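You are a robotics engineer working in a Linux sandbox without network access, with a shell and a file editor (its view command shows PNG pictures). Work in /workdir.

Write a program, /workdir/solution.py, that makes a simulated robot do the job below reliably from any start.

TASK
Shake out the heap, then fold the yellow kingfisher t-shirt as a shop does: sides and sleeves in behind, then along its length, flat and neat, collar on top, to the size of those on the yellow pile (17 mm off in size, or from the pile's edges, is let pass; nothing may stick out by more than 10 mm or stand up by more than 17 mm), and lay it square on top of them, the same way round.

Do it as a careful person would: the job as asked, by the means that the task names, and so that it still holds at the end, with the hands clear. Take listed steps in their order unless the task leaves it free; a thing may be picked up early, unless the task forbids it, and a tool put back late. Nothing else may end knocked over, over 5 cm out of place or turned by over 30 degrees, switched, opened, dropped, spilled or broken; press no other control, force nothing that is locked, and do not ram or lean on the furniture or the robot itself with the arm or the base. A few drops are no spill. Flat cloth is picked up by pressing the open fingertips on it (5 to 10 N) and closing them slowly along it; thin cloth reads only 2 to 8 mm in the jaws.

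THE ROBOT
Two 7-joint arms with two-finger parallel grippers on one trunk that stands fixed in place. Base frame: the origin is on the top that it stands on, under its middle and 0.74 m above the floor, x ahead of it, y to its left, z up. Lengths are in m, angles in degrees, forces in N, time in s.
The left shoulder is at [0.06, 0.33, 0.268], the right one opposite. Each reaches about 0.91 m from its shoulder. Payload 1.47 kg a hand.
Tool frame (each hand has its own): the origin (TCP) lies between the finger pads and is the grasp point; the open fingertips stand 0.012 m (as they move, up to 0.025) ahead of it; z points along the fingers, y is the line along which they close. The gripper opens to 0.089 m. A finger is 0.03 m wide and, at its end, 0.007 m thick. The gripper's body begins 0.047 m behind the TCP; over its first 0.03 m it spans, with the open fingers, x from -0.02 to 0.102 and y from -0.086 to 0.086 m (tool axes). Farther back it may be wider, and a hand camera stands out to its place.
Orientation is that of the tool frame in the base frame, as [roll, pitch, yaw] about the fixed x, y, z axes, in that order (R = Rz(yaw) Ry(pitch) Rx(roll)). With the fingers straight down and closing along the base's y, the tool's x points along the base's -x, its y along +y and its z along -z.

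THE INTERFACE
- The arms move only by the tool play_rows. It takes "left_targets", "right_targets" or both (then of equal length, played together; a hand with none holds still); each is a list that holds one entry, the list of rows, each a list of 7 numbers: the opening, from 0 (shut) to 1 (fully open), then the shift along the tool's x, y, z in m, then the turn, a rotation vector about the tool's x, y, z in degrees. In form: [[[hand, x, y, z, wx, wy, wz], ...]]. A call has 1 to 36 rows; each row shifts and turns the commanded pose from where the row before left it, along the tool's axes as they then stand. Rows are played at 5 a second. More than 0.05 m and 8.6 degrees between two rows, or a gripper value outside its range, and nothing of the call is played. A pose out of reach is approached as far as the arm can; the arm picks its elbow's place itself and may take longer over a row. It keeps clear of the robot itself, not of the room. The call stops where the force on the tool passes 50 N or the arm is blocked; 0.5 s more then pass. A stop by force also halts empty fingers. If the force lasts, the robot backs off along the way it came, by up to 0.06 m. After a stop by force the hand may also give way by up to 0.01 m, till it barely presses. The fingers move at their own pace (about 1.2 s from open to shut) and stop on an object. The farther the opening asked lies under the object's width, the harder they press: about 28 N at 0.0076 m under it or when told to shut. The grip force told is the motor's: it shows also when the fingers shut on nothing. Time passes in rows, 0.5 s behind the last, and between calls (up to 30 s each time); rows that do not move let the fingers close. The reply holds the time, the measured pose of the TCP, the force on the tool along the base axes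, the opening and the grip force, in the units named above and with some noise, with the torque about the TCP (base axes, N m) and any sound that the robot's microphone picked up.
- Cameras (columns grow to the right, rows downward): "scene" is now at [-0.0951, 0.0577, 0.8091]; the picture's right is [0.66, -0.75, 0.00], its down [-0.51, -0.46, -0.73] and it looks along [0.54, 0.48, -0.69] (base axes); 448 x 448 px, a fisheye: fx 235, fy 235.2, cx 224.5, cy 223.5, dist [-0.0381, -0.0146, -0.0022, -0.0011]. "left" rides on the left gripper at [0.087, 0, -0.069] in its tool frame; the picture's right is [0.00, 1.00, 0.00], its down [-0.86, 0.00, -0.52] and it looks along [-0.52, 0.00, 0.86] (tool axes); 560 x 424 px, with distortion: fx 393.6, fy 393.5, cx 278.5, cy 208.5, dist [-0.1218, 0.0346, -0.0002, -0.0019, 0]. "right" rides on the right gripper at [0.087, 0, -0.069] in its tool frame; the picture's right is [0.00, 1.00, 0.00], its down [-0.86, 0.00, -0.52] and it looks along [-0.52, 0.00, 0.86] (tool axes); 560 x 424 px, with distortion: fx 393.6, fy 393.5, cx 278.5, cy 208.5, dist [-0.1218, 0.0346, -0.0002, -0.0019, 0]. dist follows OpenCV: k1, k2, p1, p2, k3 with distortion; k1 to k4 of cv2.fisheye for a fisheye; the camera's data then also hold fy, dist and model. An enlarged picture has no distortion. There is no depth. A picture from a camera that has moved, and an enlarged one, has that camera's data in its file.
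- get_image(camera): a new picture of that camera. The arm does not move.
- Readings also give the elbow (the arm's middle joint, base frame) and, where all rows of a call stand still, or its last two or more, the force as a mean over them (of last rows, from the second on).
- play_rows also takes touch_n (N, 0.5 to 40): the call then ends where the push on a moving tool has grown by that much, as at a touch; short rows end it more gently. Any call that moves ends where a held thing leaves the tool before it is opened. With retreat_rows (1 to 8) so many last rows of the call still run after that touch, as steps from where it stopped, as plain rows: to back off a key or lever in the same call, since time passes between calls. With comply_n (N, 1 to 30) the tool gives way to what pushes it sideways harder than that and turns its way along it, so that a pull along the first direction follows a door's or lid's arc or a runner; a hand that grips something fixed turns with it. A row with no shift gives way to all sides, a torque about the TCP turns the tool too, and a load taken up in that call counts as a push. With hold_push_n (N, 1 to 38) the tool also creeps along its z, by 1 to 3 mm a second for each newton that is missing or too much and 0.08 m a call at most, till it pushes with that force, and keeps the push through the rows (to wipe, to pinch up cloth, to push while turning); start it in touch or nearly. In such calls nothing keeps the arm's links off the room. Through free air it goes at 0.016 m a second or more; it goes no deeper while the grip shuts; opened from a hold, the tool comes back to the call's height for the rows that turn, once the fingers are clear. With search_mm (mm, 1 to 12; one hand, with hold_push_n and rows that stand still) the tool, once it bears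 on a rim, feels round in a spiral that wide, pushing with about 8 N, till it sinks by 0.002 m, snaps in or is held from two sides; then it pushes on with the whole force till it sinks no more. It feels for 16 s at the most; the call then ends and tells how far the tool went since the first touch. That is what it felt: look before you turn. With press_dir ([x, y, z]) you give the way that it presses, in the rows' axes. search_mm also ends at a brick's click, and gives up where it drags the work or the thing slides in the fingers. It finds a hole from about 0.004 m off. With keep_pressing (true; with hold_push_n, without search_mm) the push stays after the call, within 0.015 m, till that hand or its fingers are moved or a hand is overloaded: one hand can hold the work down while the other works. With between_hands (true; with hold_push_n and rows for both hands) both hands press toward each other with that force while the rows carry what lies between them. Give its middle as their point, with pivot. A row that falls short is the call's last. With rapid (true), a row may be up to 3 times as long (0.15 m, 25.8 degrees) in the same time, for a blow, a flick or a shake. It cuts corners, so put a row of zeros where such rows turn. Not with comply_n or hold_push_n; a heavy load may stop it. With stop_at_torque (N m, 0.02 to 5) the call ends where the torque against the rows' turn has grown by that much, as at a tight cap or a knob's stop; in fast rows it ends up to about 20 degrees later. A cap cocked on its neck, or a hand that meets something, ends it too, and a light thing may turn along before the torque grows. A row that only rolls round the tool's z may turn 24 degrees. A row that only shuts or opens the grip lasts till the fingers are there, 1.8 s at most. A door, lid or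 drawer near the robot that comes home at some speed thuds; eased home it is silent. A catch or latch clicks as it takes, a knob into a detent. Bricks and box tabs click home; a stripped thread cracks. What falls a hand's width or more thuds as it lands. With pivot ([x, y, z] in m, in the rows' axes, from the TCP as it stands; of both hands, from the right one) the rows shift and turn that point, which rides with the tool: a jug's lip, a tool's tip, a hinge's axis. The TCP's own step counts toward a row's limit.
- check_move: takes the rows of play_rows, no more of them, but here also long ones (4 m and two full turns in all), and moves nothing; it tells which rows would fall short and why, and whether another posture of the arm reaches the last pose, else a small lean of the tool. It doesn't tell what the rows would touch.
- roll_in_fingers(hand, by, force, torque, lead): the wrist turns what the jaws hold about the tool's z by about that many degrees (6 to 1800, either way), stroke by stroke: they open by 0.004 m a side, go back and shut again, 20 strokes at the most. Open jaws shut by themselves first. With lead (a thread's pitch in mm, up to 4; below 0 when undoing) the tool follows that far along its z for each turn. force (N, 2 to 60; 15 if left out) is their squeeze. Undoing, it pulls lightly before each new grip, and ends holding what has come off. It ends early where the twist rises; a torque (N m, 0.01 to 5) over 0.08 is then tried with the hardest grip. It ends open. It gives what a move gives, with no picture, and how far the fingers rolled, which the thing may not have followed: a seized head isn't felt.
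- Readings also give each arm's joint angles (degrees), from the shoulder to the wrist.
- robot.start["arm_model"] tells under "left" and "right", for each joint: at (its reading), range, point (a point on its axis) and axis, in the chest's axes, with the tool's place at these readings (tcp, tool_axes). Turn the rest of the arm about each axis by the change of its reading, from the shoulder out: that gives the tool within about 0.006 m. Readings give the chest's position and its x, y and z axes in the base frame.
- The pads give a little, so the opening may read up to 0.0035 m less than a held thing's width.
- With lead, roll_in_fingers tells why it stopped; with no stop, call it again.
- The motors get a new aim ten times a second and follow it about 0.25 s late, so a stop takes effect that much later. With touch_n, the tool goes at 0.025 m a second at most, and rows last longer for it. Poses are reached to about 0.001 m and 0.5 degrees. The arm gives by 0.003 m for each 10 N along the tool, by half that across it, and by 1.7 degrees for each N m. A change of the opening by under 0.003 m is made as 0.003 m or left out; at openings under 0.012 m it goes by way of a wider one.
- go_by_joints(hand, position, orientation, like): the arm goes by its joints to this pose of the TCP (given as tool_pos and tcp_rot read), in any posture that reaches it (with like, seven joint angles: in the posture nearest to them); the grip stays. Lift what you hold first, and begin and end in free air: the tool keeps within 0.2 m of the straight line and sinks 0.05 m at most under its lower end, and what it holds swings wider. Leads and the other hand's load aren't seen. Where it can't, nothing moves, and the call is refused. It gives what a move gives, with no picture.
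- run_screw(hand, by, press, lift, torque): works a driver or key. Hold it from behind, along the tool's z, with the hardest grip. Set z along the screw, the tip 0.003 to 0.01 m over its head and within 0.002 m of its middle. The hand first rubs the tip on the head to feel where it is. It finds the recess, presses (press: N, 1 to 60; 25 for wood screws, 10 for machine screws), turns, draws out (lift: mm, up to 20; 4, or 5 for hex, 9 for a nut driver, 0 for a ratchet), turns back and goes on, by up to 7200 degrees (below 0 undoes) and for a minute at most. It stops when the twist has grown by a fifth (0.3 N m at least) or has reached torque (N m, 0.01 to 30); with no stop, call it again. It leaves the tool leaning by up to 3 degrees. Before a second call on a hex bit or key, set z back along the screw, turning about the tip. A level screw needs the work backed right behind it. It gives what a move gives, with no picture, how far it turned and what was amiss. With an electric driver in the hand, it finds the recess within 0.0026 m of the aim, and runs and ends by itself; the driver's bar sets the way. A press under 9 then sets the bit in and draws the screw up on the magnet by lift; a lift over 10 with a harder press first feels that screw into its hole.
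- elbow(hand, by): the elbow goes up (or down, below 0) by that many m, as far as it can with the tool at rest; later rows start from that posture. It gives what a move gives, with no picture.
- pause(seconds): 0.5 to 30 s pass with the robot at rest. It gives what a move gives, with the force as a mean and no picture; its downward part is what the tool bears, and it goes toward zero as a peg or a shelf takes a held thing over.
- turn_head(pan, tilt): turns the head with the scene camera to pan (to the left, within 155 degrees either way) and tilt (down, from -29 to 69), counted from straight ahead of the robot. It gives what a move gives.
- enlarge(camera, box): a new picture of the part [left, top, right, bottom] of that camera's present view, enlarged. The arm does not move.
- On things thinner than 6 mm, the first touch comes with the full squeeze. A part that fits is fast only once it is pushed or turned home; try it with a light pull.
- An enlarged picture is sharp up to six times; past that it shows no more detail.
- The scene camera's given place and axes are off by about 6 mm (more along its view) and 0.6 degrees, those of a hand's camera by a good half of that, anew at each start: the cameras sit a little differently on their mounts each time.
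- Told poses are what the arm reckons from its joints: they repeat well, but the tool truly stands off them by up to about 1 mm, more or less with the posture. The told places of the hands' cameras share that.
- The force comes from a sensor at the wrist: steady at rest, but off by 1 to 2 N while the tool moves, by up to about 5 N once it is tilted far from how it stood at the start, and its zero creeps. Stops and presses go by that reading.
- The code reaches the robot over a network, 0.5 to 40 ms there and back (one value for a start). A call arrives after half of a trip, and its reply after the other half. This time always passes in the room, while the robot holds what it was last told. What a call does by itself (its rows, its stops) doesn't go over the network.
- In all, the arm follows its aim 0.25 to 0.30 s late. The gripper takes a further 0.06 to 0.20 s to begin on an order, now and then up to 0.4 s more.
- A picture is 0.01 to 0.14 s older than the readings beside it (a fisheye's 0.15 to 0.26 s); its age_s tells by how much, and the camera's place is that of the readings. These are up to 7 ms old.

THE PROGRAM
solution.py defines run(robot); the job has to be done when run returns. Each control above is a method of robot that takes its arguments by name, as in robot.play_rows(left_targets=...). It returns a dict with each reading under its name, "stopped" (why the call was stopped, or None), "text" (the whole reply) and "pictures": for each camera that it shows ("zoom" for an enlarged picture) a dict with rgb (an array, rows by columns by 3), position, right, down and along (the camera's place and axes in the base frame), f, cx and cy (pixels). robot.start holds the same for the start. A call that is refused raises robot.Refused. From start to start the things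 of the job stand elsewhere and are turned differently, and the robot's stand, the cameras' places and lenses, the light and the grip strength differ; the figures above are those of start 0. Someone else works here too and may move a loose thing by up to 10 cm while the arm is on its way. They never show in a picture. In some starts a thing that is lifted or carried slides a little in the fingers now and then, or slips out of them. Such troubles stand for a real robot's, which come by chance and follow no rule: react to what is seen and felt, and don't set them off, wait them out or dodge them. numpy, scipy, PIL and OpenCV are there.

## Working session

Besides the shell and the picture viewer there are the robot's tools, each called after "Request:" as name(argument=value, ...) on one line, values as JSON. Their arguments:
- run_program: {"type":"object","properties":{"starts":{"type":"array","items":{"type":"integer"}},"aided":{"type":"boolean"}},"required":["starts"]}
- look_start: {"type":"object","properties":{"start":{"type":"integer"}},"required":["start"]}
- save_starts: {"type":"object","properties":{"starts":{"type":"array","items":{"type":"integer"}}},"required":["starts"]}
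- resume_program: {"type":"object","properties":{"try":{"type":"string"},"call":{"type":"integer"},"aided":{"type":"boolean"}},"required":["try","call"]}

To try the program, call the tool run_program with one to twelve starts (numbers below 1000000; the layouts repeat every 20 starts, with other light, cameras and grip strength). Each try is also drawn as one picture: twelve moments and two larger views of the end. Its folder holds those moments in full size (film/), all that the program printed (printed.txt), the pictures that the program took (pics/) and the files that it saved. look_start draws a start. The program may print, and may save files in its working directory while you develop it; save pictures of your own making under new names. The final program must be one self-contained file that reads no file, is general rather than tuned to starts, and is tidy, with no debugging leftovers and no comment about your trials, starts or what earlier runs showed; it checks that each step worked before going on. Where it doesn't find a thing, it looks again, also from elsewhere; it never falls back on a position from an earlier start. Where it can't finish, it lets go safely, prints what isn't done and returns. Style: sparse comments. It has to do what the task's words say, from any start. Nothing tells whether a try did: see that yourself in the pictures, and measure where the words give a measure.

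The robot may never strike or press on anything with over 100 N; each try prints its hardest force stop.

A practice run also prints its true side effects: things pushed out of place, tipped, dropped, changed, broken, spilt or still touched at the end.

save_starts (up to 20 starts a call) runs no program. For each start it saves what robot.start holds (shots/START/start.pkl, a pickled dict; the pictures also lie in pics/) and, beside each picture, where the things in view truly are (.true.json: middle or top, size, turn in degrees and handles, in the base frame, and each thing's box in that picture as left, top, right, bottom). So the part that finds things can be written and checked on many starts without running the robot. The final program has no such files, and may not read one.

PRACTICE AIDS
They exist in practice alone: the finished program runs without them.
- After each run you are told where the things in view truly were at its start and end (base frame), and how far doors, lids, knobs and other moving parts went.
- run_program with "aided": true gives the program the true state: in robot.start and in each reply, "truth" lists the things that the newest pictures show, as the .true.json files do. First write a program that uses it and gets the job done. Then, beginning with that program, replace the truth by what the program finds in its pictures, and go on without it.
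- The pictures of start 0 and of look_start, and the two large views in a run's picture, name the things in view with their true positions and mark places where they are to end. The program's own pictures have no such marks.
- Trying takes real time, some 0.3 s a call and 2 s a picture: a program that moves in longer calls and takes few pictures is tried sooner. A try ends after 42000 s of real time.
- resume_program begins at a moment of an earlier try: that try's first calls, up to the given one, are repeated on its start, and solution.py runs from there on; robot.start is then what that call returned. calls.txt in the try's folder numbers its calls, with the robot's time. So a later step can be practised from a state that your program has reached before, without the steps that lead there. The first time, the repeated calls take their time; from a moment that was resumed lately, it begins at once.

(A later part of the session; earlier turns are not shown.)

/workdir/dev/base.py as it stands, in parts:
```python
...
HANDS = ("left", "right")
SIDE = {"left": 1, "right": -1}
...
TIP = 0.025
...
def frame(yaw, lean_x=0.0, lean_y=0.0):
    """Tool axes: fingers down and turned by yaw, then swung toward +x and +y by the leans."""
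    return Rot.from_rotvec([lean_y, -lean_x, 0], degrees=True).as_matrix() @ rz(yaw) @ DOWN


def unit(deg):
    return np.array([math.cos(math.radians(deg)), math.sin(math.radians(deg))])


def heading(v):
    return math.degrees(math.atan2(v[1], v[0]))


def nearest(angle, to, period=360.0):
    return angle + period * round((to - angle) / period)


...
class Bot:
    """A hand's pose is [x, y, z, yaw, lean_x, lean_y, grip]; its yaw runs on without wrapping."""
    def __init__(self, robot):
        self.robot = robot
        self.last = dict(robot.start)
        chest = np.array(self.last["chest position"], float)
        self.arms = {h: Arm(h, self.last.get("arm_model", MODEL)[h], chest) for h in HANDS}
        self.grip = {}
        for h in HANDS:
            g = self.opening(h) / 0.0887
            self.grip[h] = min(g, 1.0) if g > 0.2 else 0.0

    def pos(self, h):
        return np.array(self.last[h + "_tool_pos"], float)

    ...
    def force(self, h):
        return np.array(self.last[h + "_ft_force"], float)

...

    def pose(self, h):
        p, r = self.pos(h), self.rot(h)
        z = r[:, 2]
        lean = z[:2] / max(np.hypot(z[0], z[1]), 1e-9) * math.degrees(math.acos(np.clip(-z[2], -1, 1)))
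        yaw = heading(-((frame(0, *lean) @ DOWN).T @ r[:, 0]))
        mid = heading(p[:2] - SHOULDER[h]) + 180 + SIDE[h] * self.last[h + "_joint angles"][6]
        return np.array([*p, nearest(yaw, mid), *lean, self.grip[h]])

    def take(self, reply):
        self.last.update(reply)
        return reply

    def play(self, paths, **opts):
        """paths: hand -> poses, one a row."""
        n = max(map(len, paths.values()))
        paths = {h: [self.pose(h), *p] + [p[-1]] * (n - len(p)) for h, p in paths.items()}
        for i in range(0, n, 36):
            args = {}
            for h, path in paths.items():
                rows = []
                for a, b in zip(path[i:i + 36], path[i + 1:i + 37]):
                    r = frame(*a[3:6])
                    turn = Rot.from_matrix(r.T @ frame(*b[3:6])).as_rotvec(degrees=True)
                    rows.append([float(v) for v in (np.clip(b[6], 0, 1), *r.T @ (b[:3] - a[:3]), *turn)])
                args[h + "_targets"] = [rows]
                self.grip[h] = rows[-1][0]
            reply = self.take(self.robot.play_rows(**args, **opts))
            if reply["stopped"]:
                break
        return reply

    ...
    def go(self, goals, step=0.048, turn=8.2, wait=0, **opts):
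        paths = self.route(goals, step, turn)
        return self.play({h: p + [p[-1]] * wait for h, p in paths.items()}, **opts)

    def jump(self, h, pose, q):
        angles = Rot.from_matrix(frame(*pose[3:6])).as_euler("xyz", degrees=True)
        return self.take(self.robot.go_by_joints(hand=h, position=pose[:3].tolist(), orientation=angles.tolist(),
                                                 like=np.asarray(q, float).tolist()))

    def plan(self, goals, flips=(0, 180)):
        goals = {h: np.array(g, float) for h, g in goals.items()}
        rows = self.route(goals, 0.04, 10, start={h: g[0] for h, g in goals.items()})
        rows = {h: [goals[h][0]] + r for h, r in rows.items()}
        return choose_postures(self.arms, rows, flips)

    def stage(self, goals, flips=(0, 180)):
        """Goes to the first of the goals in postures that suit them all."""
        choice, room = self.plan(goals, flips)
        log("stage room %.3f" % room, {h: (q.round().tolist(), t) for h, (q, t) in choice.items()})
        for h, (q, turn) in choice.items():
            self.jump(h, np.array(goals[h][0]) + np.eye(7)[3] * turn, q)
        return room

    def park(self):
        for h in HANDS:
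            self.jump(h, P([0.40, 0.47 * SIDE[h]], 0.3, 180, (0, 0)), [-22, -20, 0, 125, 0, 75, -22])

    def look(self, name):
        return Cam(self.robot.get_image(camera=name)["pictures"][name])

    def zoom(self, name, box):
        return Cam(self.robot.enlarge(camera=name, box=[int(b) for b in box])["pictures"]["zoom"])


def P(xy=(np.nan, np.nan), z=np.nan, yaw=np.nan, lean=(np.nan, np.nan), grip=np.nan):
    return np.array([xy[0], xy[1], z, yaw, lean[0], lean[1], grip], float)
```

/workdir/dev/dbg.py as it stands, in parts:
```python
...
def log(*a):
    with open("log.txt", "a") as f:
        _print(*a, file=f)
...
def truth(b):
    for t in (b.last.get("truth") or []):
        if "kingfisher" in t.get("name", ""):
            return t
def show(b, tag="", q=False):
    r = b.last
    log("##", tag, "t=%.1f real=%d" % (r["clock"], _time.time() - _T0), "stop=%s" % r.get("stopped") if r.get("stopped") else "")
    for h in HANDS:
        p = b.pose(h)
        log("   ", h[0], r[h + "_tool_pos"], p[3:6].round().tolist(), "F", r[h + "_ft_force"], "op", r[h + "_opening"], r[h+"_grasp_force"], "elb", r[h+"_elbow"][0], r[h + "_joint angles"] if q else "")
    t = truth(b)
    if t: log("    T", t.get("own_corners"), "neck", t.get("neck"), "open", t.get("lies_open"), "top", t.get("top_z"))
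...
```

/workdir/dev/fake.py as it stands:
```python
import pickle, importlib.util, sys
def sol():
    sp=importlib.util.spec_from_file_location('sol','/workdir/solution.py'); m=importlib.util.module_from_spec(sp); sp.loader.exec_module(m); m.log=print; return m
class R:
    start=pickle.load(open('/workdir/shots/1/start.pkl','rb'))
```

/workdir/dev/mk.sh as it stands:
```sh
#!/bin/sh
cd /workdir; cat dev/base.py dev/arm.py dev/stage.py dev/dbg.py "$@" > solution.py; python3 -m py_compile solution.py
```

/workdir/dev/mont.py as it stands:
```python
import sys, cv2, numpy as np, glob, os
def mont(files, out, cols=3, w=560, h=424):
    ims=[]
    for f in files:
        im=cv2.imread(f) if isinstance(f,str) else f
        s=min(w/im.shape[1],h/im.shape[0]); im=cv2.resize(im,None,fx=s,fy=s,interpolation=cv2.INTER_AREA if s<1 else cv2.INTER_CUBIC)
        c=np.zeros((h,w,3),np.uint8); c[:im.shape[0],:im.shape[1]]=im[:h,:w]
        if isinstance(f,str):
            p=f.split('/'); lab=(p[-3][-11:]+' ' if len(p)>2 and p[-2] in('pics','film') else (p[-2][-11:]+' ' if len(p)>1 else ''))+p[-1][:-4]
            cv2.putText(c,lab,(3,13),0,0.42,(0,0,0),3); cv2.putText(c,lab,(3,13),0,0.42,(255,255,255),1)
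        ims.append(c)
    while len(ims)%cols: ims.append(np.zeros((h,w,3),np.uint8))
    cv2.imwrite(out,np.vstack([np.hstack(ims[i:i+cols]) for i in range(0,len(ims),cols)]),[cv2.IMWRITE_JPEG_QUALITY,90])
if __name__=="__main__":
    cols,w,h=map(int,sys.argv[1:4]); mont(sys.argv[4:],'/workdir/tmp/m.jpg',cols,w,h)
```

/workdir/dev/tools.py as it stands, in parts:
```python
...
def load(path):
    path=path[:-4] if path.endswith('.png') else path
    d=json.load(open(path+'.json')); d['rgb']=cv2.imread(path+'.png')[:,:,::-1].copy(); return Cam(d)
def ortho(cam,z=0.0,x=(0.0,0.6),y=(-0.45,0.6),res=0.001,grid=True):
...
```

View /workdir/tmp/m.jpg

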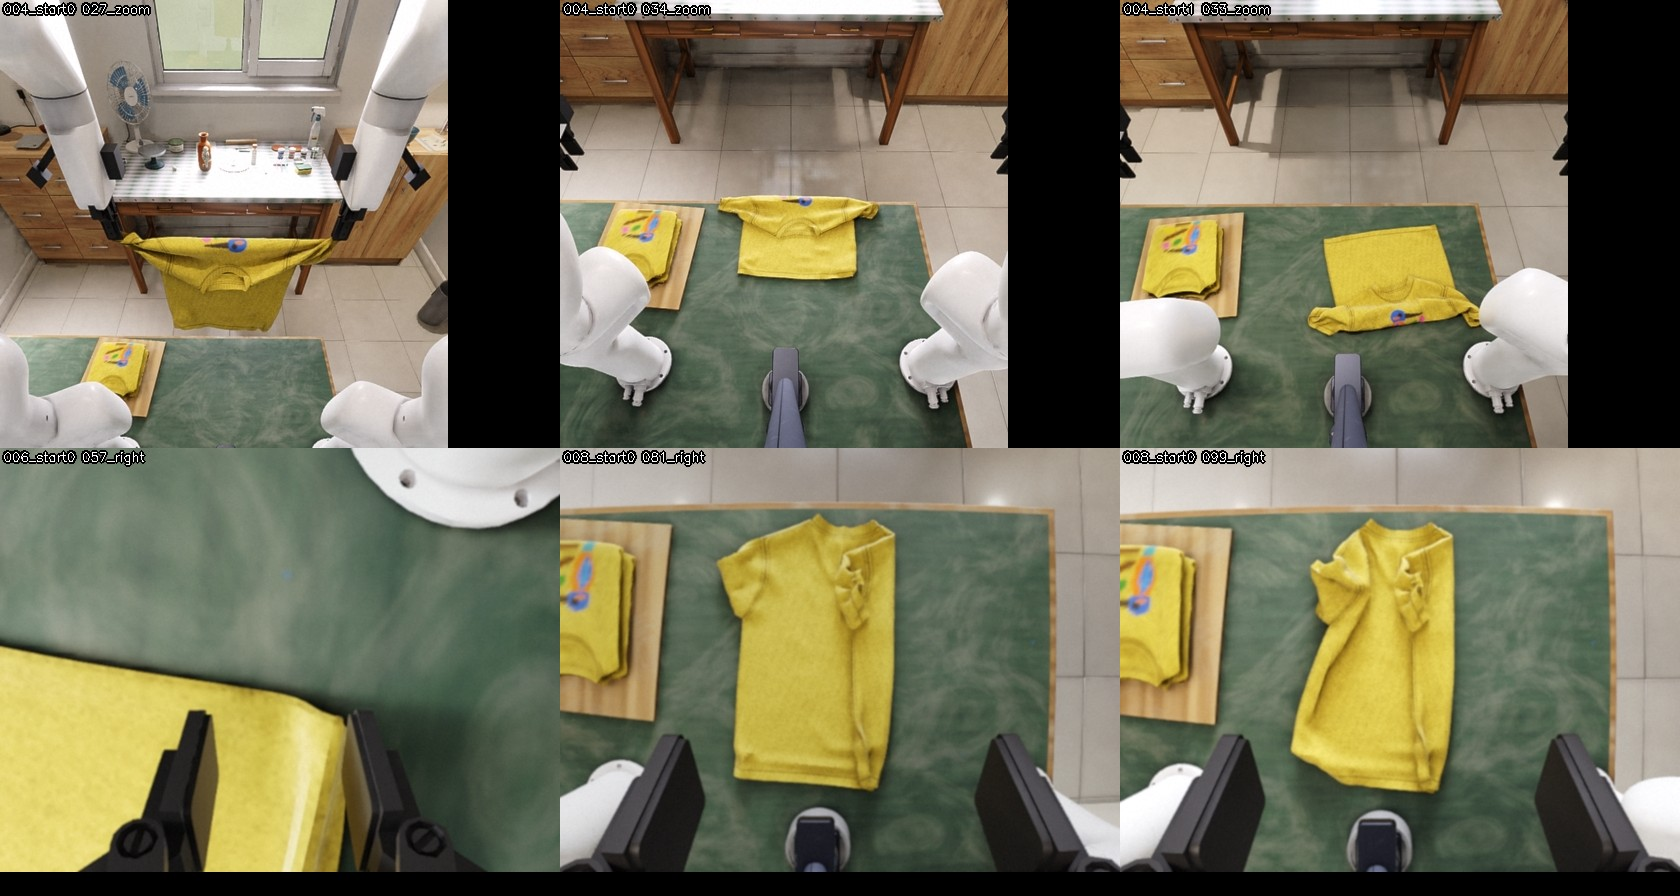

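```bash
cd /workdir && grep -A3 -E "folded|look|opened" runs/008_start0/log.txt | grep -E "##|T " | cut -c1-230; python3 -c "
import sys; sys.path.insert(0,'dev')
from tools import *
a=ortho(load('runs/008_start0/pics/059_right'),0.008,(0.05,0.6),(-0.33,0.27),0.0007)
b=ortho(load('runs/008_start0/pics/081_right'),0.008,(0.05,0.6),(-0.33,0.27),0.0007)
cv2.imwrite('tmp/m.jpg',np.hstack([a,b]))
"; cat runs/007_start0/calls.txt | tail; ls runs/007_start0/pics
```

```text
## folded t=80.6 real=102 
    T [[0.112, -0.085, 0.022], [0.106, 0.136, 0.002], [0.454, 0.143, 0.004], [0.422, -0.069, 0.013]] neck [0.506, -0.045, 0.002] open 0.69 top 0.039
## opened t=81.8 real=115 
    T [[0.103, -0.083, 0.022], [0.106, 0.136, 0.002], [0.454, 0.143, 0.004], [0.42, -0.068, 0.012]] neck [0.506, -0.045, 0.002] open 0.7 top 0.045
## look t=89.5 real=133 
    T [[0.103, -0.083, 0.022], [0.106, 0.136, 0.002], [0.454, 0.143, 0.004], [0.42, -0.06, 0.013]] neck [0.506, -0.039, 0.008] open 0.69 top 0.044
## folded t=103.1 real=229 
    T [[0.103, -0.081, 0.022], [0.143, 0.085, 0.05], [0.424, 0.053, 0.106], [0.42, -0.059, 0.013]] neck [0.505, -0.035, 0.005] open 0.52 top 0.123
## opened t=104.4 real=240 
    T [[0.103, -0.081, 0.022], [0.151, 0.104, 0.002], [0.441, 0.089, 0.011], [0.42, -0.059, 0.013]] neck [0.505, -0.034, 0.004] open 0.61 top 0.058
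## look t=110.8 real=248 
    T [[0.103, -0.081, 0.022], [0.151, 0.104, 0.002], [0.441, 0.089, 0.011], [0.42, -0.059, 0.013]] neck [0.505, -0.034, 0.004] open 0.61 top 0.058
58 90.7 s play_rows
59 92.6 s play_rows
60 95.5 s play_rows
61 99.4 s play_rows
62 101.0 s play_rows
63 102.9 s play_rows
64 105.7 s play_rows
65 107.6 s play_rows
66 109.4 s play_rows
67 112.1 s play_rows
058_right.json
058_right.png
060_zoom.json
060_zoom.png
063_right.json
063_right.png
065_right.json
065_right.png
```

View /workdir/tmp/m.jpg

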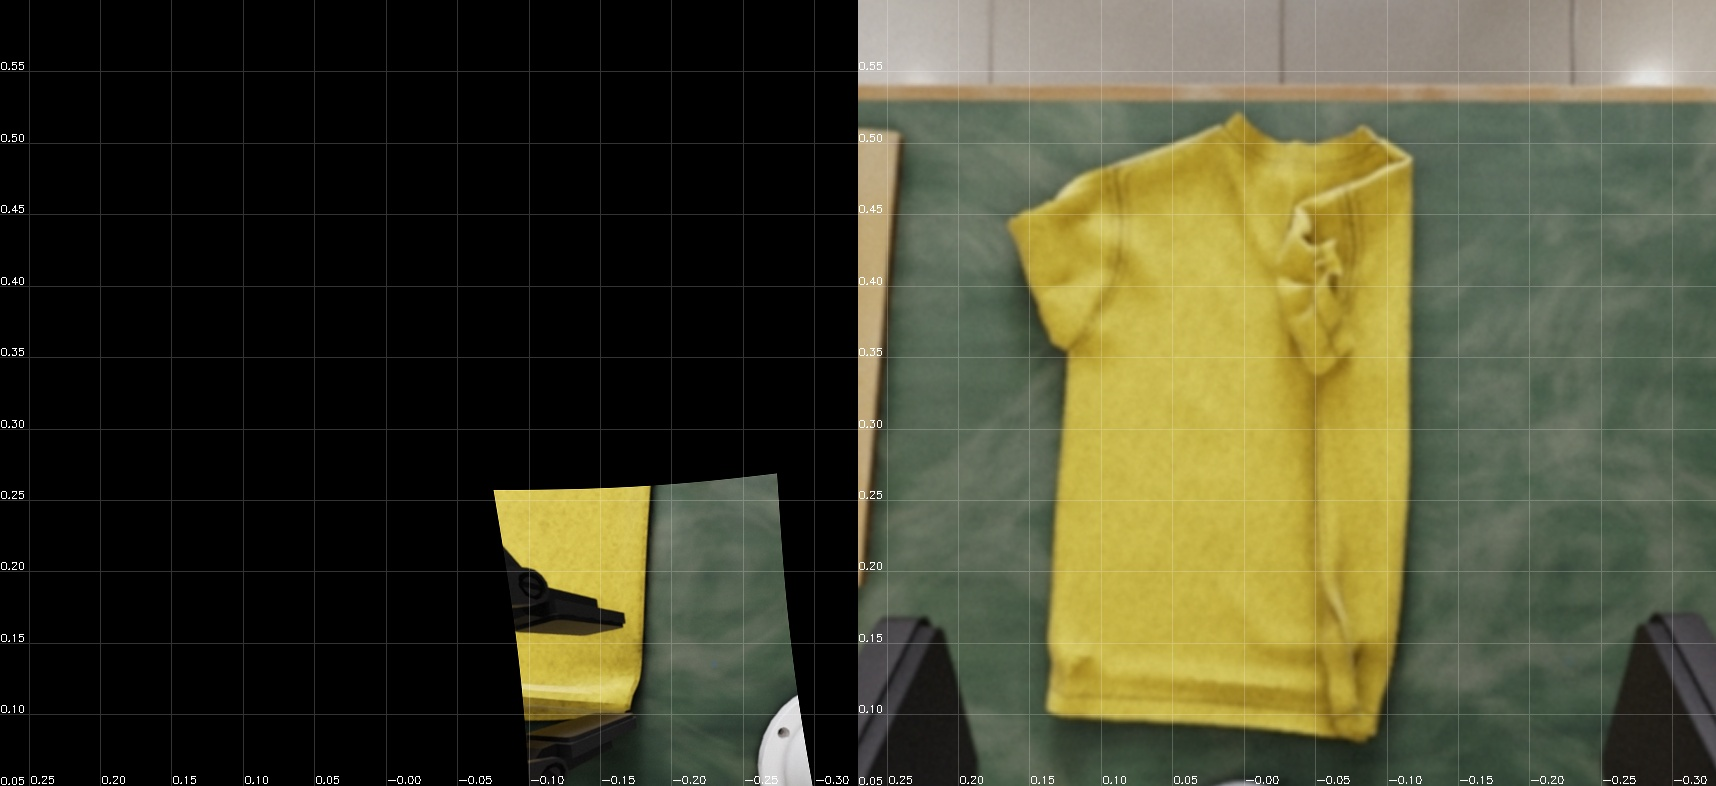

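```bash
cd /workdir && cat > dev/e6.py <<'EOF'

O, A = np.array([0.098, -0.0155]), -4.1
U, V = unit(A), unit(A + 90)
def S(u, v): return O + u * U + v * V

def tip_pose(xy, z, yaw, lean, w):
    p = np.r_[xy, z] - TIP * frame(yaw, *lean)[:, 2]
    return np.r_[p, yaw, lean, w / 0.0887]

def trial(b, specs):
    """specs: hand -> (edge, inward, bite, lean, w, fixed): fixed 1 inner still, 0 symmetric, -1 outer still"""
    def pose(h, t, up=0.0, yaw=None):
        e, n, bite, th, w0, fixed = specs[h]
        w = w0 * (1 - t); c = math.cos(math.radians(th)); s = math.sin(math.radians(th))
        mid = e + n * (bite - w0 / 2 * c + fixed * (w0 - w) / 2 * c)
        return tip_pose(mid, 0.0003 + (w / 2 + 0.007) * s - (0.001 if th > 8 else 0) + up, yaws[h], n * th, w)
    yaws = {h: heading(specs[h][1]) + 90 for h in specs}
    yaws = {h: nearest(y, b.pose(h)[3], 180) for h, y in yaws.items()}
    b.go({h: [pose(h, 0, 0.07), pose(h, 0, 0.016)] for h in specs})
    b.go({h: pose(h, 0) for h in specs}, step=0.008); show(b, "pressed")
    for h in specs: b.look(h)
    b.play({h: [pose(h, t) for t in np.r_[np.arange(1, 9) / 8, 1]] for h in specs}); show(b, "shut")
    b.go({h: pose(h, 1, 0.03) for h in specs}); show(b, "up")
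    for h in specs: b.look(h)
    b.go({h: [pose(h, 1, 0.004), pose(h, 0, 0.004), pose(h, 0, 0.004), pose(h, 0, 0.07)] for h in specs})
    for h in specs: b.look(h)

def run(robot):
    b = Bot(robot); show(b, "start", True)
    b.go({"left": [P([0.22, 0.10], 0.09, lean=(0, 5)), P([0.33, 0.15], 0.15, lean=(0, 0))], "right": [P([0.22, -0.14], 0.09, lean=(0, -8)), P([0.36, -0.2], 0.15, lean=(0, 0))]}); show(b, "off", True)
    b.stage({h: [P(S(0.25, 0.157 * SIDE[h]), 0.1, 180, (0, 0), 0.3), P(z=0.025), P(S(0.17, 0.157 * SIDE[h]))] for h in HANDS}, (0,)); show(b, "staged", True)
    trial(b, {"left": (S(0.18, 0.157), -V, 0.011, 0, 0.03, 1), "right": (S(0.18, -0.157), V, 0.017, 0, 0.03, 1)})
    trial(b, {"left": (S(0.24, 0.157), -V, 0.017, 0, 0.03, 0), "right": (S(0.24, -0.157), V, 0.017, 5, 0.024, -1)})
    sh = {h: (S(0.387, 0.115 * SIDE[h]), -unit(A + 20 * SIDE[h]), {"left": 0.014, "right": 0.02}[h], 0, 0.03, 1) for h in HANDS}
    b.stage({h: [P(sh[h][0], 0.1, 180 + SIDE[h] * 100, (0, 0), 0.3), P(z=0.025)] for h in HANDS}, (0,)); show(b, "staged", True)
    trial(b, sh)
    b.park(); show(b, "parked", True)
    b.zoom("scene", [124, 134, 334, 344])
EOF
dev/mk.sh dev/e6.py
```

```text
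(no output)
```

Request:
resume_program(try="runs/006_start0", call=45, aided=true)

```text
start 0: the program ran to its end; ended at 109 s after 41 calls; force stops 0; side effects: none; picture: runs/009_start0/film.png
truly, at the start (base frame, m): yellow kingfisher t-shirt middle [0.281, 0.093, 0.032], its own corners (two of the hem, then the upper outer ends) [[0.285, 0.014, 0.001], [0.276, 0.086, 0.001], [0.379, 0.142, 0.001], [0.204, 0.038, 0.001]], the middle of its top edge [0.303, 0.177, 0.005], 21% lying open; folded yellow t-shirt middle [0.368, 0.393, 0.043], turned 86.0 degrees; folded yellow t-shirt middle [0.358, 0.394, 0.022], turned 84.0 degrees; shirt ware board middle [0.363, 0.389, 0.006], turned 85.0 degrees
truly, at the end (base frame, m): yellow kingfisher t-shirt middle [0.315, -0.032, 0.005], its own corners (two of the hem, then the upper outer ends) [[0.097, -0.169, 0.002], [0.107, 0.137, 0.002], [0.449, 0.145, 0.003], [0.401, -0.212, 0.005]], the middle of its top edge [0.503, -0.047, 0.002], 88% lying open; folded yellow t-shirt middle [0.368, 0.393, 0.043], turned 86.0 degrees; folded yellow t-shirt middle [0.358, 0.394, 0.022], turned 84.0 degrees; shirt ware board middle [0.363, 0.389, 0.006], turned 85.0 degrees
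```

```bash
cd /workdir && grep -v "  T " runs/009_start0/log.txt | cut -c1-200; ls runs/009_start0/pics/*.png | wc -l; python3 - <<'EOF'
import sys,glob; sys.path.insert(0,'dev')
from tools import *
fs=sorted(glob.glob('runs/009_start0/pics/*.png'))
fs=[f for f in fs if 'zoom' not in f]
ims=[cv2.imread(f)[150:424,110:450] for f in fs]
order=[0,2,4,1,3,5]
mont([ims[6*k+i] for k in range(len(ims)//6) for i in order],'tmp/m.jpg',6,320,258)
EOF
```

```text
## start t=65.9 real=0 
    l [0.1233, 0.1188, 0.075] [180.0, -0.0, 20.0] F [-0.3, -0.3, 0.1] op 0.0357 0.1 elb -0.0891 [17.8, -33.2, 63.6, 159.2, 27.0, 61.3, 53.5]
    r [0.1326, -0.1607, 0.0764] [97.0, 2.0, -27.0] F [0.1, -0.4, 0.2] op 0.0428 0.1 elb -0.1362 [12.9, -43.8, 70.1, 161.1, 30.0, 69.1, 131.2]
## off t=68.6 real=2 
    l [0.3291, 0.1506, 0.1499] [180.0, 0.0, -0.0] F [-0.1, -0.1, 0.4] op 0.0357 0.1 elb -0.034 [0.4, -26.9, 33.2, 152.4, 18.2, 51.8, 18.9]
    r [0.3582, -0.1999, 0.1505] [97.0, -0.0, 0.0] F [-0.1, 0.0, -0.2] op 0.0428 0.0 elb -0.0261 [-13.3, -27.0, 36.3, 151.5, 20.0, 52.7, 90.7]
stage room 0.011 {'left': ([35.0, -8.0, 0.0, 149.0, 0.0, 39.0, 35.0], np.float64(0.0)), 'right': ([-20.0, -27.0, 50.0, 158.0, 30.0, 44.0, 4.0], np.float64(0.0))}
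## staged t=73.2 real=5 
    l [0.3577, 0.1227, 0.1002] [180.0, -0.0, -0.0] F [-0.2, -0.3, 0.1] op 0.0357 0.1 elb 0.0689 [33.1, -7.9, 1.7, 149.1, 0.5, 38.7, 34.3]
    r [0.336, -0.1898, 0.0996] [180.0, -0.0, -0.0] F [0.1, -0.1, -0.1] op 0.0428 0.0 elb -0.023 [-20.5, -27.2, 50.6, 157.7, 30.2, 44.6, 4.2]
## pressed t=76.7 real=13 
    l [0.2901, 0.132, 0.0271] [176.0, 0.0, -0.0] F [-0.6, 0.1, 4.6] op 0.0296 0.0 elb 0.081 
    r [0.2674, -0.1817, 0.0268] [176.0, -0.0, 0.0] F [-0.7, -0.3, 5.3] op 0.0299 0.3 elb 0.0021 
## shut t=79.0 real=39 
    l [0.2888, 0.1171, 0.027] [176.0, 0.0, 0.0] F [-0.5, 1.6, 8.0] op 0.0027 4.0 elb 0.0869 
    r [0.2686, -0.1684, 0.0271] [176.0, 0.0, -0.0] F [0.5, -2.9, 10.4] op 0.0027 12.0 elb 0.0079 
## up t=79.8 real=46 
    l [0.2863, 0.118, 0.0514] [176.0, -0.0, -0.0] F [-0.3, -0.3, 0.2] op 0.0024 4.6 elb 0.0611 
    r [0.2661, -0.1686, 0.0516] [176.0, -0.0, 0.0] F [0.2, 0.5, 0.1] op 0.0024 11.5 elb -0.036 
## pressed t=84.0 real=67 
    l [0.349, 0.1217, 0.0269] [176.0, 0.0, -1.0] F [-0.3, 0.4, 4.3] op 0.0303 0.1 elb 0.119 
    r [0.3271, -0.1861, 0.0282] [176.0, 0.0, 5.0] F [-2.5, -1.1, 9.1] op 0.0235 1.1 elb 0.069 
## shut t=86.4 real=100 
    l [0.3491, 0.1194, 0.0269] [176.0, 0.0, -0.0] F [-0.1, -3.2, 5.8] op 0.0041 8.5 elb 0.119 
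    r [0.3269, -0.1961, 0.0273] [176.0, 1.0, 5.0] F [-0.1, 4.5, 10.0] op 0.0051 7.1 elb 0.066 
## up t=87.1 real=112 
    l [0.347, 0.1235, 0.0522] [176.0, -0.0, 0.0] F [-0.4, -3.0, 0.5] op 0.0037 8.7 elb 0.097 
    r [0.3229, -0.2005, 0.052] [176.0, 0.0, 5.0] F [-0.4, 2.3, -0.3] op 0.0048 6.3 elb 0.0221 
stage room 0.070 {'left': ([31.0, 16.0, 0.0, 119.0, -0.0, 45.0, 131.0], np.float64(0.0)), 'right': ([23.0, 7.0, 0.0, 131.0, -0.0, 41.0, 123.0], np.float64(0.0))}
## staged t=94.3 real=136 
    l [0.4924, 0.0712, 0.1003] [280.0, -0.0, 0.0] F [-0.1, -0.2, 0.3] op 0.0296 0.0 elb 0.1729 [30.8, 16.1, 0.2, 119.0, -0.2, 45.0, 130.9]
    r [0.4756, -0.1578, 0.1004] [80.0, -0.0, 0.0] F [0.3, -0.2, -0.1] op 0.0235 0.0 elb 0.1429 [21.9, 7.3, 0.6, 131.2, 0.1, 41.7, 122.4]
## pressed t=96.8 real=147 
    l [0.4932, 0.0707, 0.0274] [286.0, -0.0, -0.0] F [0.1, 0.5, 2.5] op 0.0296 0.1 elb 0.2057 
    r [0.472, -0.156, 0.0271] [65.0, -0.0, 0.0] F [-0.2, -1.0, 4.4] op 0.0299 0.5 elb 0.1838 
## shut t=99.1 real=184 
    l [0.48, 0.0676, 0.0269] [286.0, 0.0, -0.0] F [1.3, -0.1, 5.3] op 0.0017 2.4 elb 0.199 
    r [0.4592, -0.1491, 0.027] [66.0, 0.0, -0.0] F [1.7, -0.7, 6.4] op 0.0024 5.7 elb 0.1768 
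## up t=99.9 real=195 
    l [0.4773, 0.0681, 0.0525] [286.0, -0.0, -0.0] F [-0.1, -0.2, 0.2] op 0.0017 2.4 elb 0.1862 
    r [0.4545, -0.15, 0.0518] [66.0, -0.0, -0.0] F [0.4, -0.3, 0.0] op 0.0024 5.4 elb 0.159 
## parked t=109.1 real=213 
    l [0.4004, 0.4699, 0.2997] [180.0, 0.0, -0.0] F [-0.1, -0.2, 0.2] op 0.0303 0.0 elb 0.005 [-21.7, -21.7, -0.6, 126.6, -0.1, 75.0, -21.9]
    r [0.3998, -0.4699, 0.3003] [180.0, 0.0, -0.0] F [0.2, 0.0, -0.2] op 0.0303 0.1 elb 0.0028 [-21.7, -21.9, -0.6, 126.8, -0.3, 74.9, -21.9]
20
```

View /workdir/tmp/m.jpg

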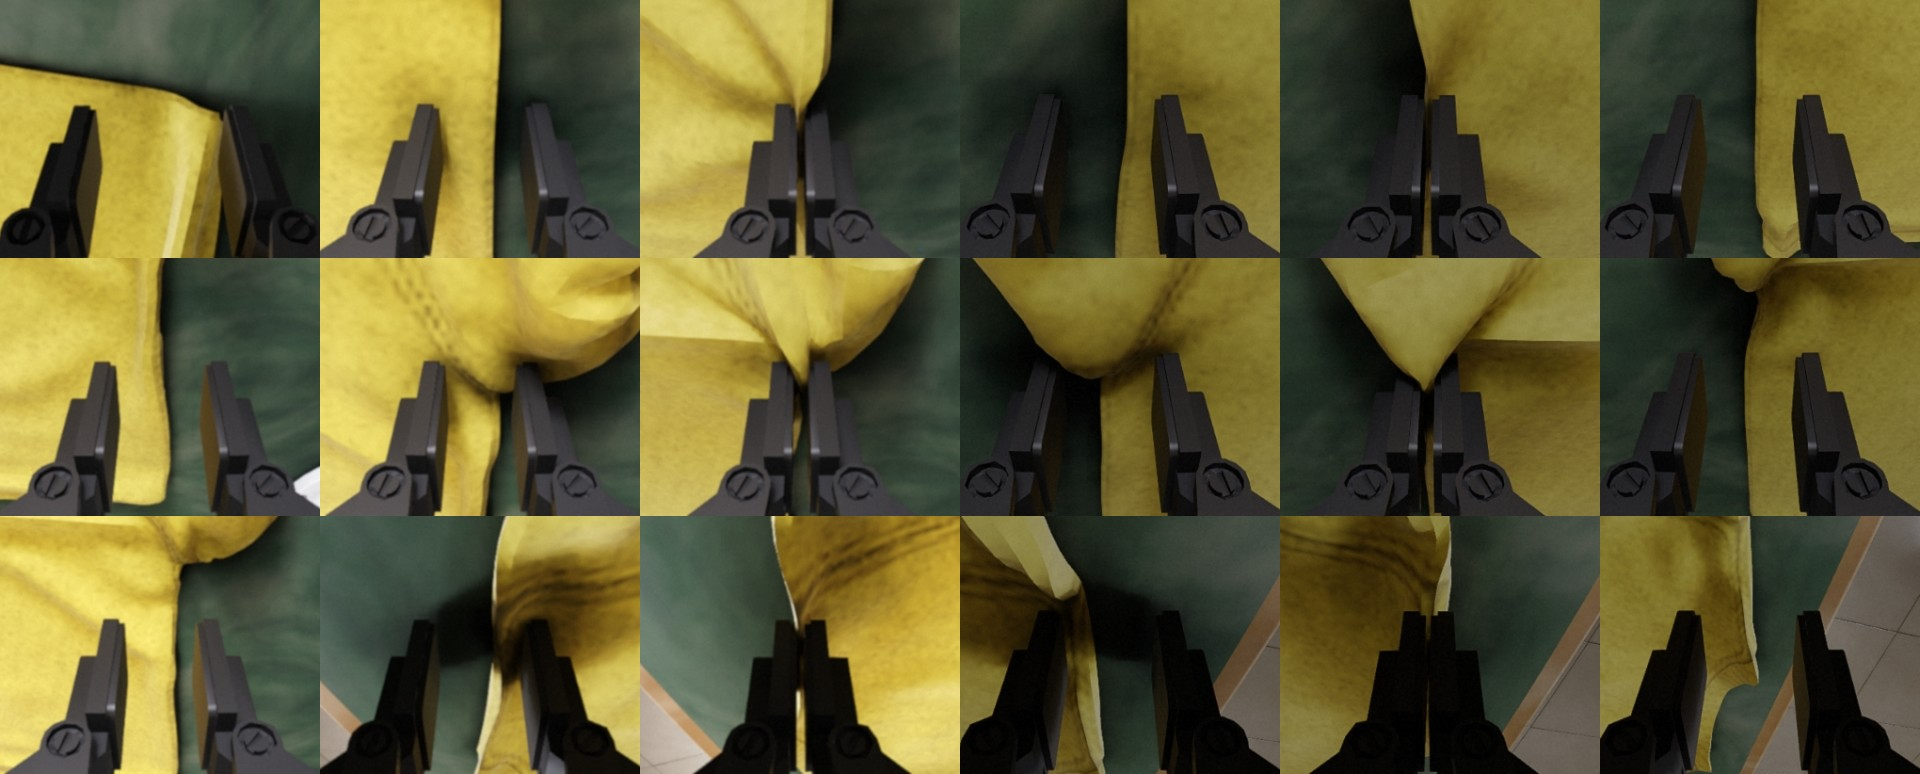

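```bash
cd /workdir
ls runs/006_start0/film runs/009_start0/film; python3 dev/mont.py 3 640 640 runs/006_start0/pics/036_zoom.png runs/006_start0/pics/046_zoom.png runs/006_start0/pics/055_zoom.png $(ls runs/006_start0/film/* | sed -n '8p;9p;10p')
```

```text
runs/006_start0/film:
00_42s.png
01_42s.png
02_52s.png
03_52s.png
04_52s.png
05_59s.png
06_59s.png
07_64s.png
08_64s.png
09_64s.png
10_66s.png
11_66s.png

runs/009_start0/film:
00_66s.png
01_73s.png
02_73s.png
03_79s.png
04_86s.png
05_86s.png
06_94s.png
07_94s.png
08_100s.png
09_105s.png
10_105s.png
11_109s.png
```

View /workdir/tmp/m.jpg

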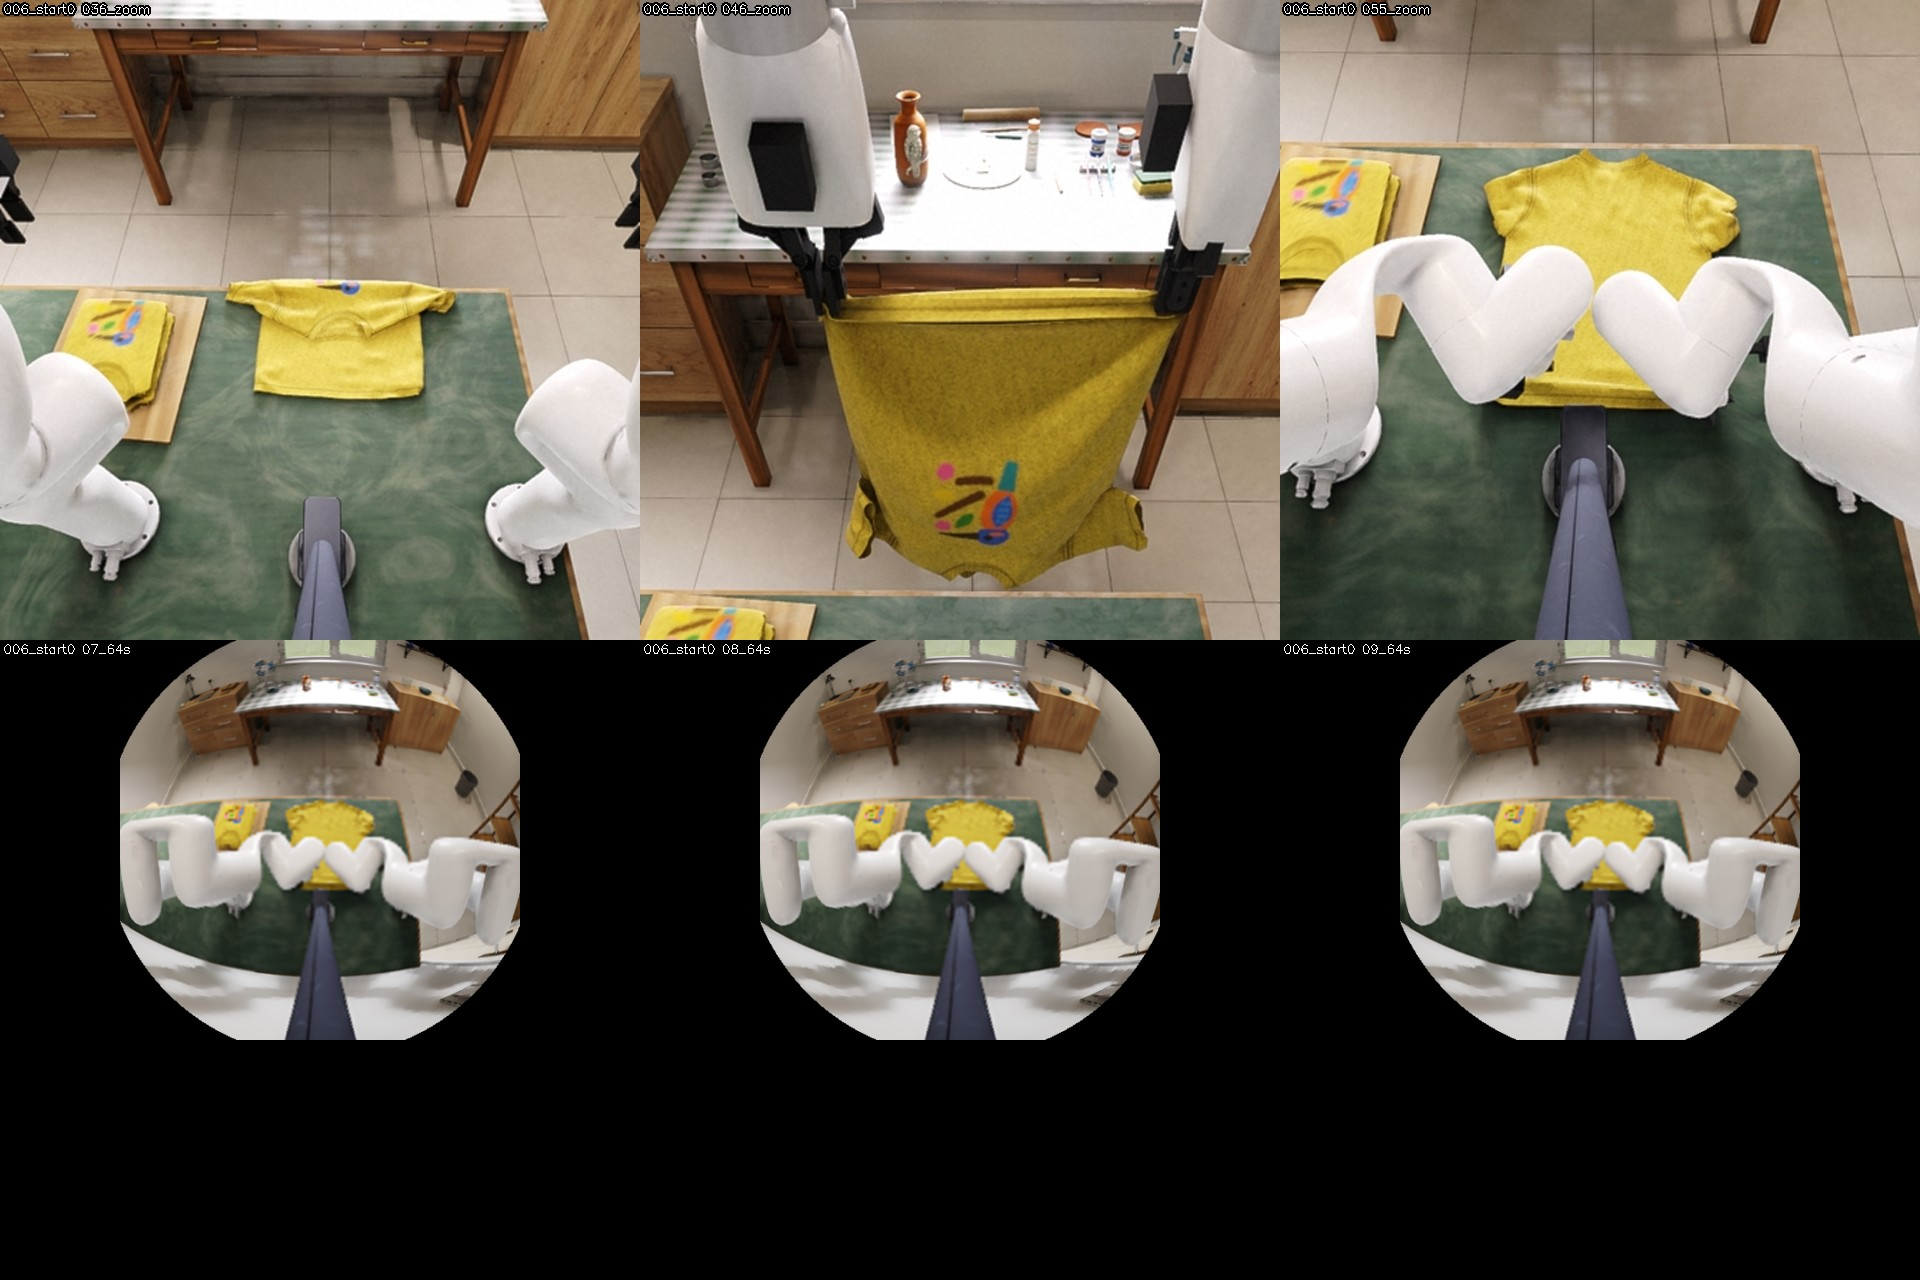

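```bash
cd /workdir && python3 - <<'EOF'
s=open('dev/base.py').read()
s=s.replace('''        self.grip = {}
''','''        self.grip, self.aim = {}, {}
''')
s=s.replace('''    def pose(self, h):
        p, r''','''    def pose(self, h):
        """Where the hand is; while it is pushed off its aim, that aim."""
        aim = self.aim.get(h)
        if aim is not None and np.linalg.norm(self.force(h)) > 2 and np.linalg.norm(aim[:3] - self.pos(h)) < 0.01:
            return aim.copy()
        p, r''')
s=s.replace('''                self.grip[h] = rows[-1][0]
            reply = self.take(self.robot.play_rows(**args, **opts))
            if reply["stopped"]:
                break''','''                self.grip[h], self.aim[h] = rows[-1][0], np.array(b)
            reply = self.take(self.robot.play_rows(**args, **opts))
            if reply["stopped"]:
                self.aim = {}
                break''')
open('dev/base.py','w').write(s)
EOF
cat > dev/cloth.py <<'EOF'

FULL = 0.0887
JAW = 0.03

def tip_pose(xy, z, yaw, lean=(0, 0), w=0.0):
    p = np.r_[xy, z] - TIP * frame(yaw, *lean)[:, 2]
    return np.r_[p, yaw, lean, w / FULL]

def edge_pinch(b, spots, z=0.0, w=JAW, pics=False):
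    """spots: hand -> (place of the inner finger's face, inward direction); the hands stand above them."""
    def pose(h, t, up=0.0):
        at, n = spots[h]
        return tip_pose(at - n * w * (1 - t) / 2, z + 0.0003 + up, yaws[h], (0, 0), w * (1 - t))
    yaws = {h: nearest(heading(spots[h][1]) + 90, b.pose(h)[3], 180) for h in spots}
    b.go({h: [pose(h, 0, 0.05), pose(h, 0, 0.016)] for h in spots})
    b.go({h: pose(h, 0) for h in spots}, step=0.008); show(b, "pressed")
    if pics:
        for h in spots: b.look(h)
    b.play({h: [pose(h, t) for t in np.r_[np.arange(1, 9) / 8, 1]] for h in spots}); show(b, "shut")

def keys(b):
    t = truth(b); c = np.array(t["own_corners"])[:, :2]; N = np.array(t["neck"])[:2]
    O = c[:2].mean(0); U = (N - O) / np.linalg.norm(N - O); V = np.array([-U[1], U[0]])
    hem = sorted(c[:2], key=lambda p: -p @ V); cuff = sorted(c[2:], key=lambda p: -p @ V)
    log("keys", O.round(3), round(heading(U), 1), "len %.3f" % np.linalg.norm(N - O), [(round((p - O) @ U, 3), round((p - O) @ V, 3)) for p in hem + cuff])
    return O, U, V, dict(zip((1, -1), hem)), dict(zip((1, -1), cuff)), N

def overview(b):
    b.park()
    b.jump("right", P([0.26, -0.03], 0.52, 180, (31, 0)), b.plan({"right": [P([0.26, -0.03], 0.52, 180, (31, 0), 1)]}, (0,))[0]["right"][0])
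    c = b.look("right"); show(b, "overview")
    return c
EOF
cat > dev/e7.py <<'EOF'

def run(robot):
    b = Bot(robot); show(b, "start", True)
    b.go({"left": [P([0.22, 0.10], 0.09, lean=(0, 5)), P([0.33, 0.15], 0.15, lean=(0, 0))], "right": [P([0.22, -0.14], 0.09, lean=(0, -8)), P([0.36, -0.2], 0.15, lean=(0, 0))]}); show(b, "off", True)
    O, U, V, hem, cuff, N = keys(b)
    S = lambda u, v: O + u * U + v * V
    spots = {h: (S(0.372, 0.125 * SIDE[h]), -unit(heading(U) + 20 * SIDE[h])) for h in HANDS}
    yc = -0.02
    def path(h, yaw):
        s = SIDE[h]; y = yc + 0.127 * s
        return [P(spots[h][0], 0.1, yaw, (0, 0), 0.34), P(z=0.025), P(z=0.08), P([0.33, y], 0.47), P([0.12, y], 0.45, lean=(-20, 0)), P([0.12, y], 0.41), P([0.30, y], 0.25, lean=(0, 0)), P([0.49, y], 0.035)]
    b.stage({h: path(h, 180 + SIDE[h] * 110) for h in HANDS}, (0,)); show(b, "staged", True)
    edge_pinch(b, spots, pics=True)
    go = {h: path(h, 0)[2:] for h in HANDS}
    b.go({h: g[:2] for h, g in go.items()}); show(b, "lifted", True)
    b.zoom("scene", [124, 34, 334, 244])
    b.go({h: [P(z=z) for z in (0.37, 0.47, 0.47, 0.37, 0.47, 0.47)] for h in HANDS}, step=0.13, rapid=True); show(b, "shaken")
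    b.zoom("scene", [124, 34, 334, 244])
    b.go({h: g[2:] for h, g in go.items()}, step=0.035); show(b, "laid", True)
    b.go({h: P(grip=0.34) for h in HANDS}, wait=1)
    b.go({h: P(b.pos(h)[:2] + [0.02, 0], 0.12) for h in HANDS})
    overview(b); keys(b)
EOF
dev/mk.sh dev/cloth.py dev/e7.py; python3 - <<'EOF'
import sys; sys.path.insert(0,'/workdir/dev')
from fake import *
m=sol(); b=m.Bot(R); P=m.P
for ln in (0,-10,-20,-30):
  def path(h,yaw):
    s=m.SIDE[h]; y=-0.02+0.127*s
    return [P([0.47,y], 0.1, yaw, (0, 0), 0.34), P(z=0.025), P(z=0.08), P([0.33, y], 0.47), P([0.12, y], 0.45, lean=(ln, 0)), P([0.12, y], 0.41), P([0.30, y], 0.25, lean=(0, 0)), P([0.49, y], 0.035)]
  print(ln,b.plan({h:path(h,180+m.SIDE[h]*110) for h in m.HANDS},(0,))[1])
EOF
```

```text
0 -0.005702170081812202
-10 0.012551072894408877
-20 0.016908332679638934
-30 0.027371638875326593
```

```bash
cd /workdir && sed -i 's/lean=(-20, 0)), P(\[0.12, y\], 0.41)/lean=(-30, 0)), P([0.12, y], 0.41)/' dev/e7.py && dev/mk.sh dev/cloth.py dev/e7.py
```

```text
(no output)
```

Request:
resume_program(try="runs/006_start0", call=45, aided=true)

```text
start 0: the program ran to its end; ended at 105 s after 19 calls; force stops 0; side effects: none; picture: runs/010_start0/film.png
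truly, at the start (base frame, m): yellow kingfisher t-shirt middle [0.281, 0.093, 0.032], its own corners (two of the hem, then the upper outer ends) [[0.285, 0.014, 0.001], [0.276, 0.086, 0.001], [0.379, 0.142, 0.001], [0.204, 0.038, 0.001]], the middle of its top edge [0.303, 0.177, 0.005], 21% lying open; folded yellow t-shirt middle [0.368, 0.393, 0.043], turned 86.0 degrees; folded yellow t-shirt middle [0.358, 0.394, 0.022], turned 84.0 degrees; shirt ware board middle [0.363, 0.389, 0.006], turned 85.0 degrees
truly, at the end (base frame, m): yellow kingfisher t-shirt middle [0.317, -0.033, 0.005], its own corners (two of the hem, then the upper outer ends) [[0.103, -0.167, 0.001], [0.106, 0.135, 0.002], [0.457, 0.143, 0.003], [0.415, -0.211, 0.006]], the middle of its top edge [0.508, -0.045, 0.002], 90% lying open; folded yellow t-shirt middle [0.368, 0.393, 0.043], turned 86.0 degrees; folded yellow t-shirt middle [0.358, 0.394, 0.022], turned 84.0 degrees; shirt ware board middle [0.363, 0.389, 0.006], turned 85.0 degrees
```

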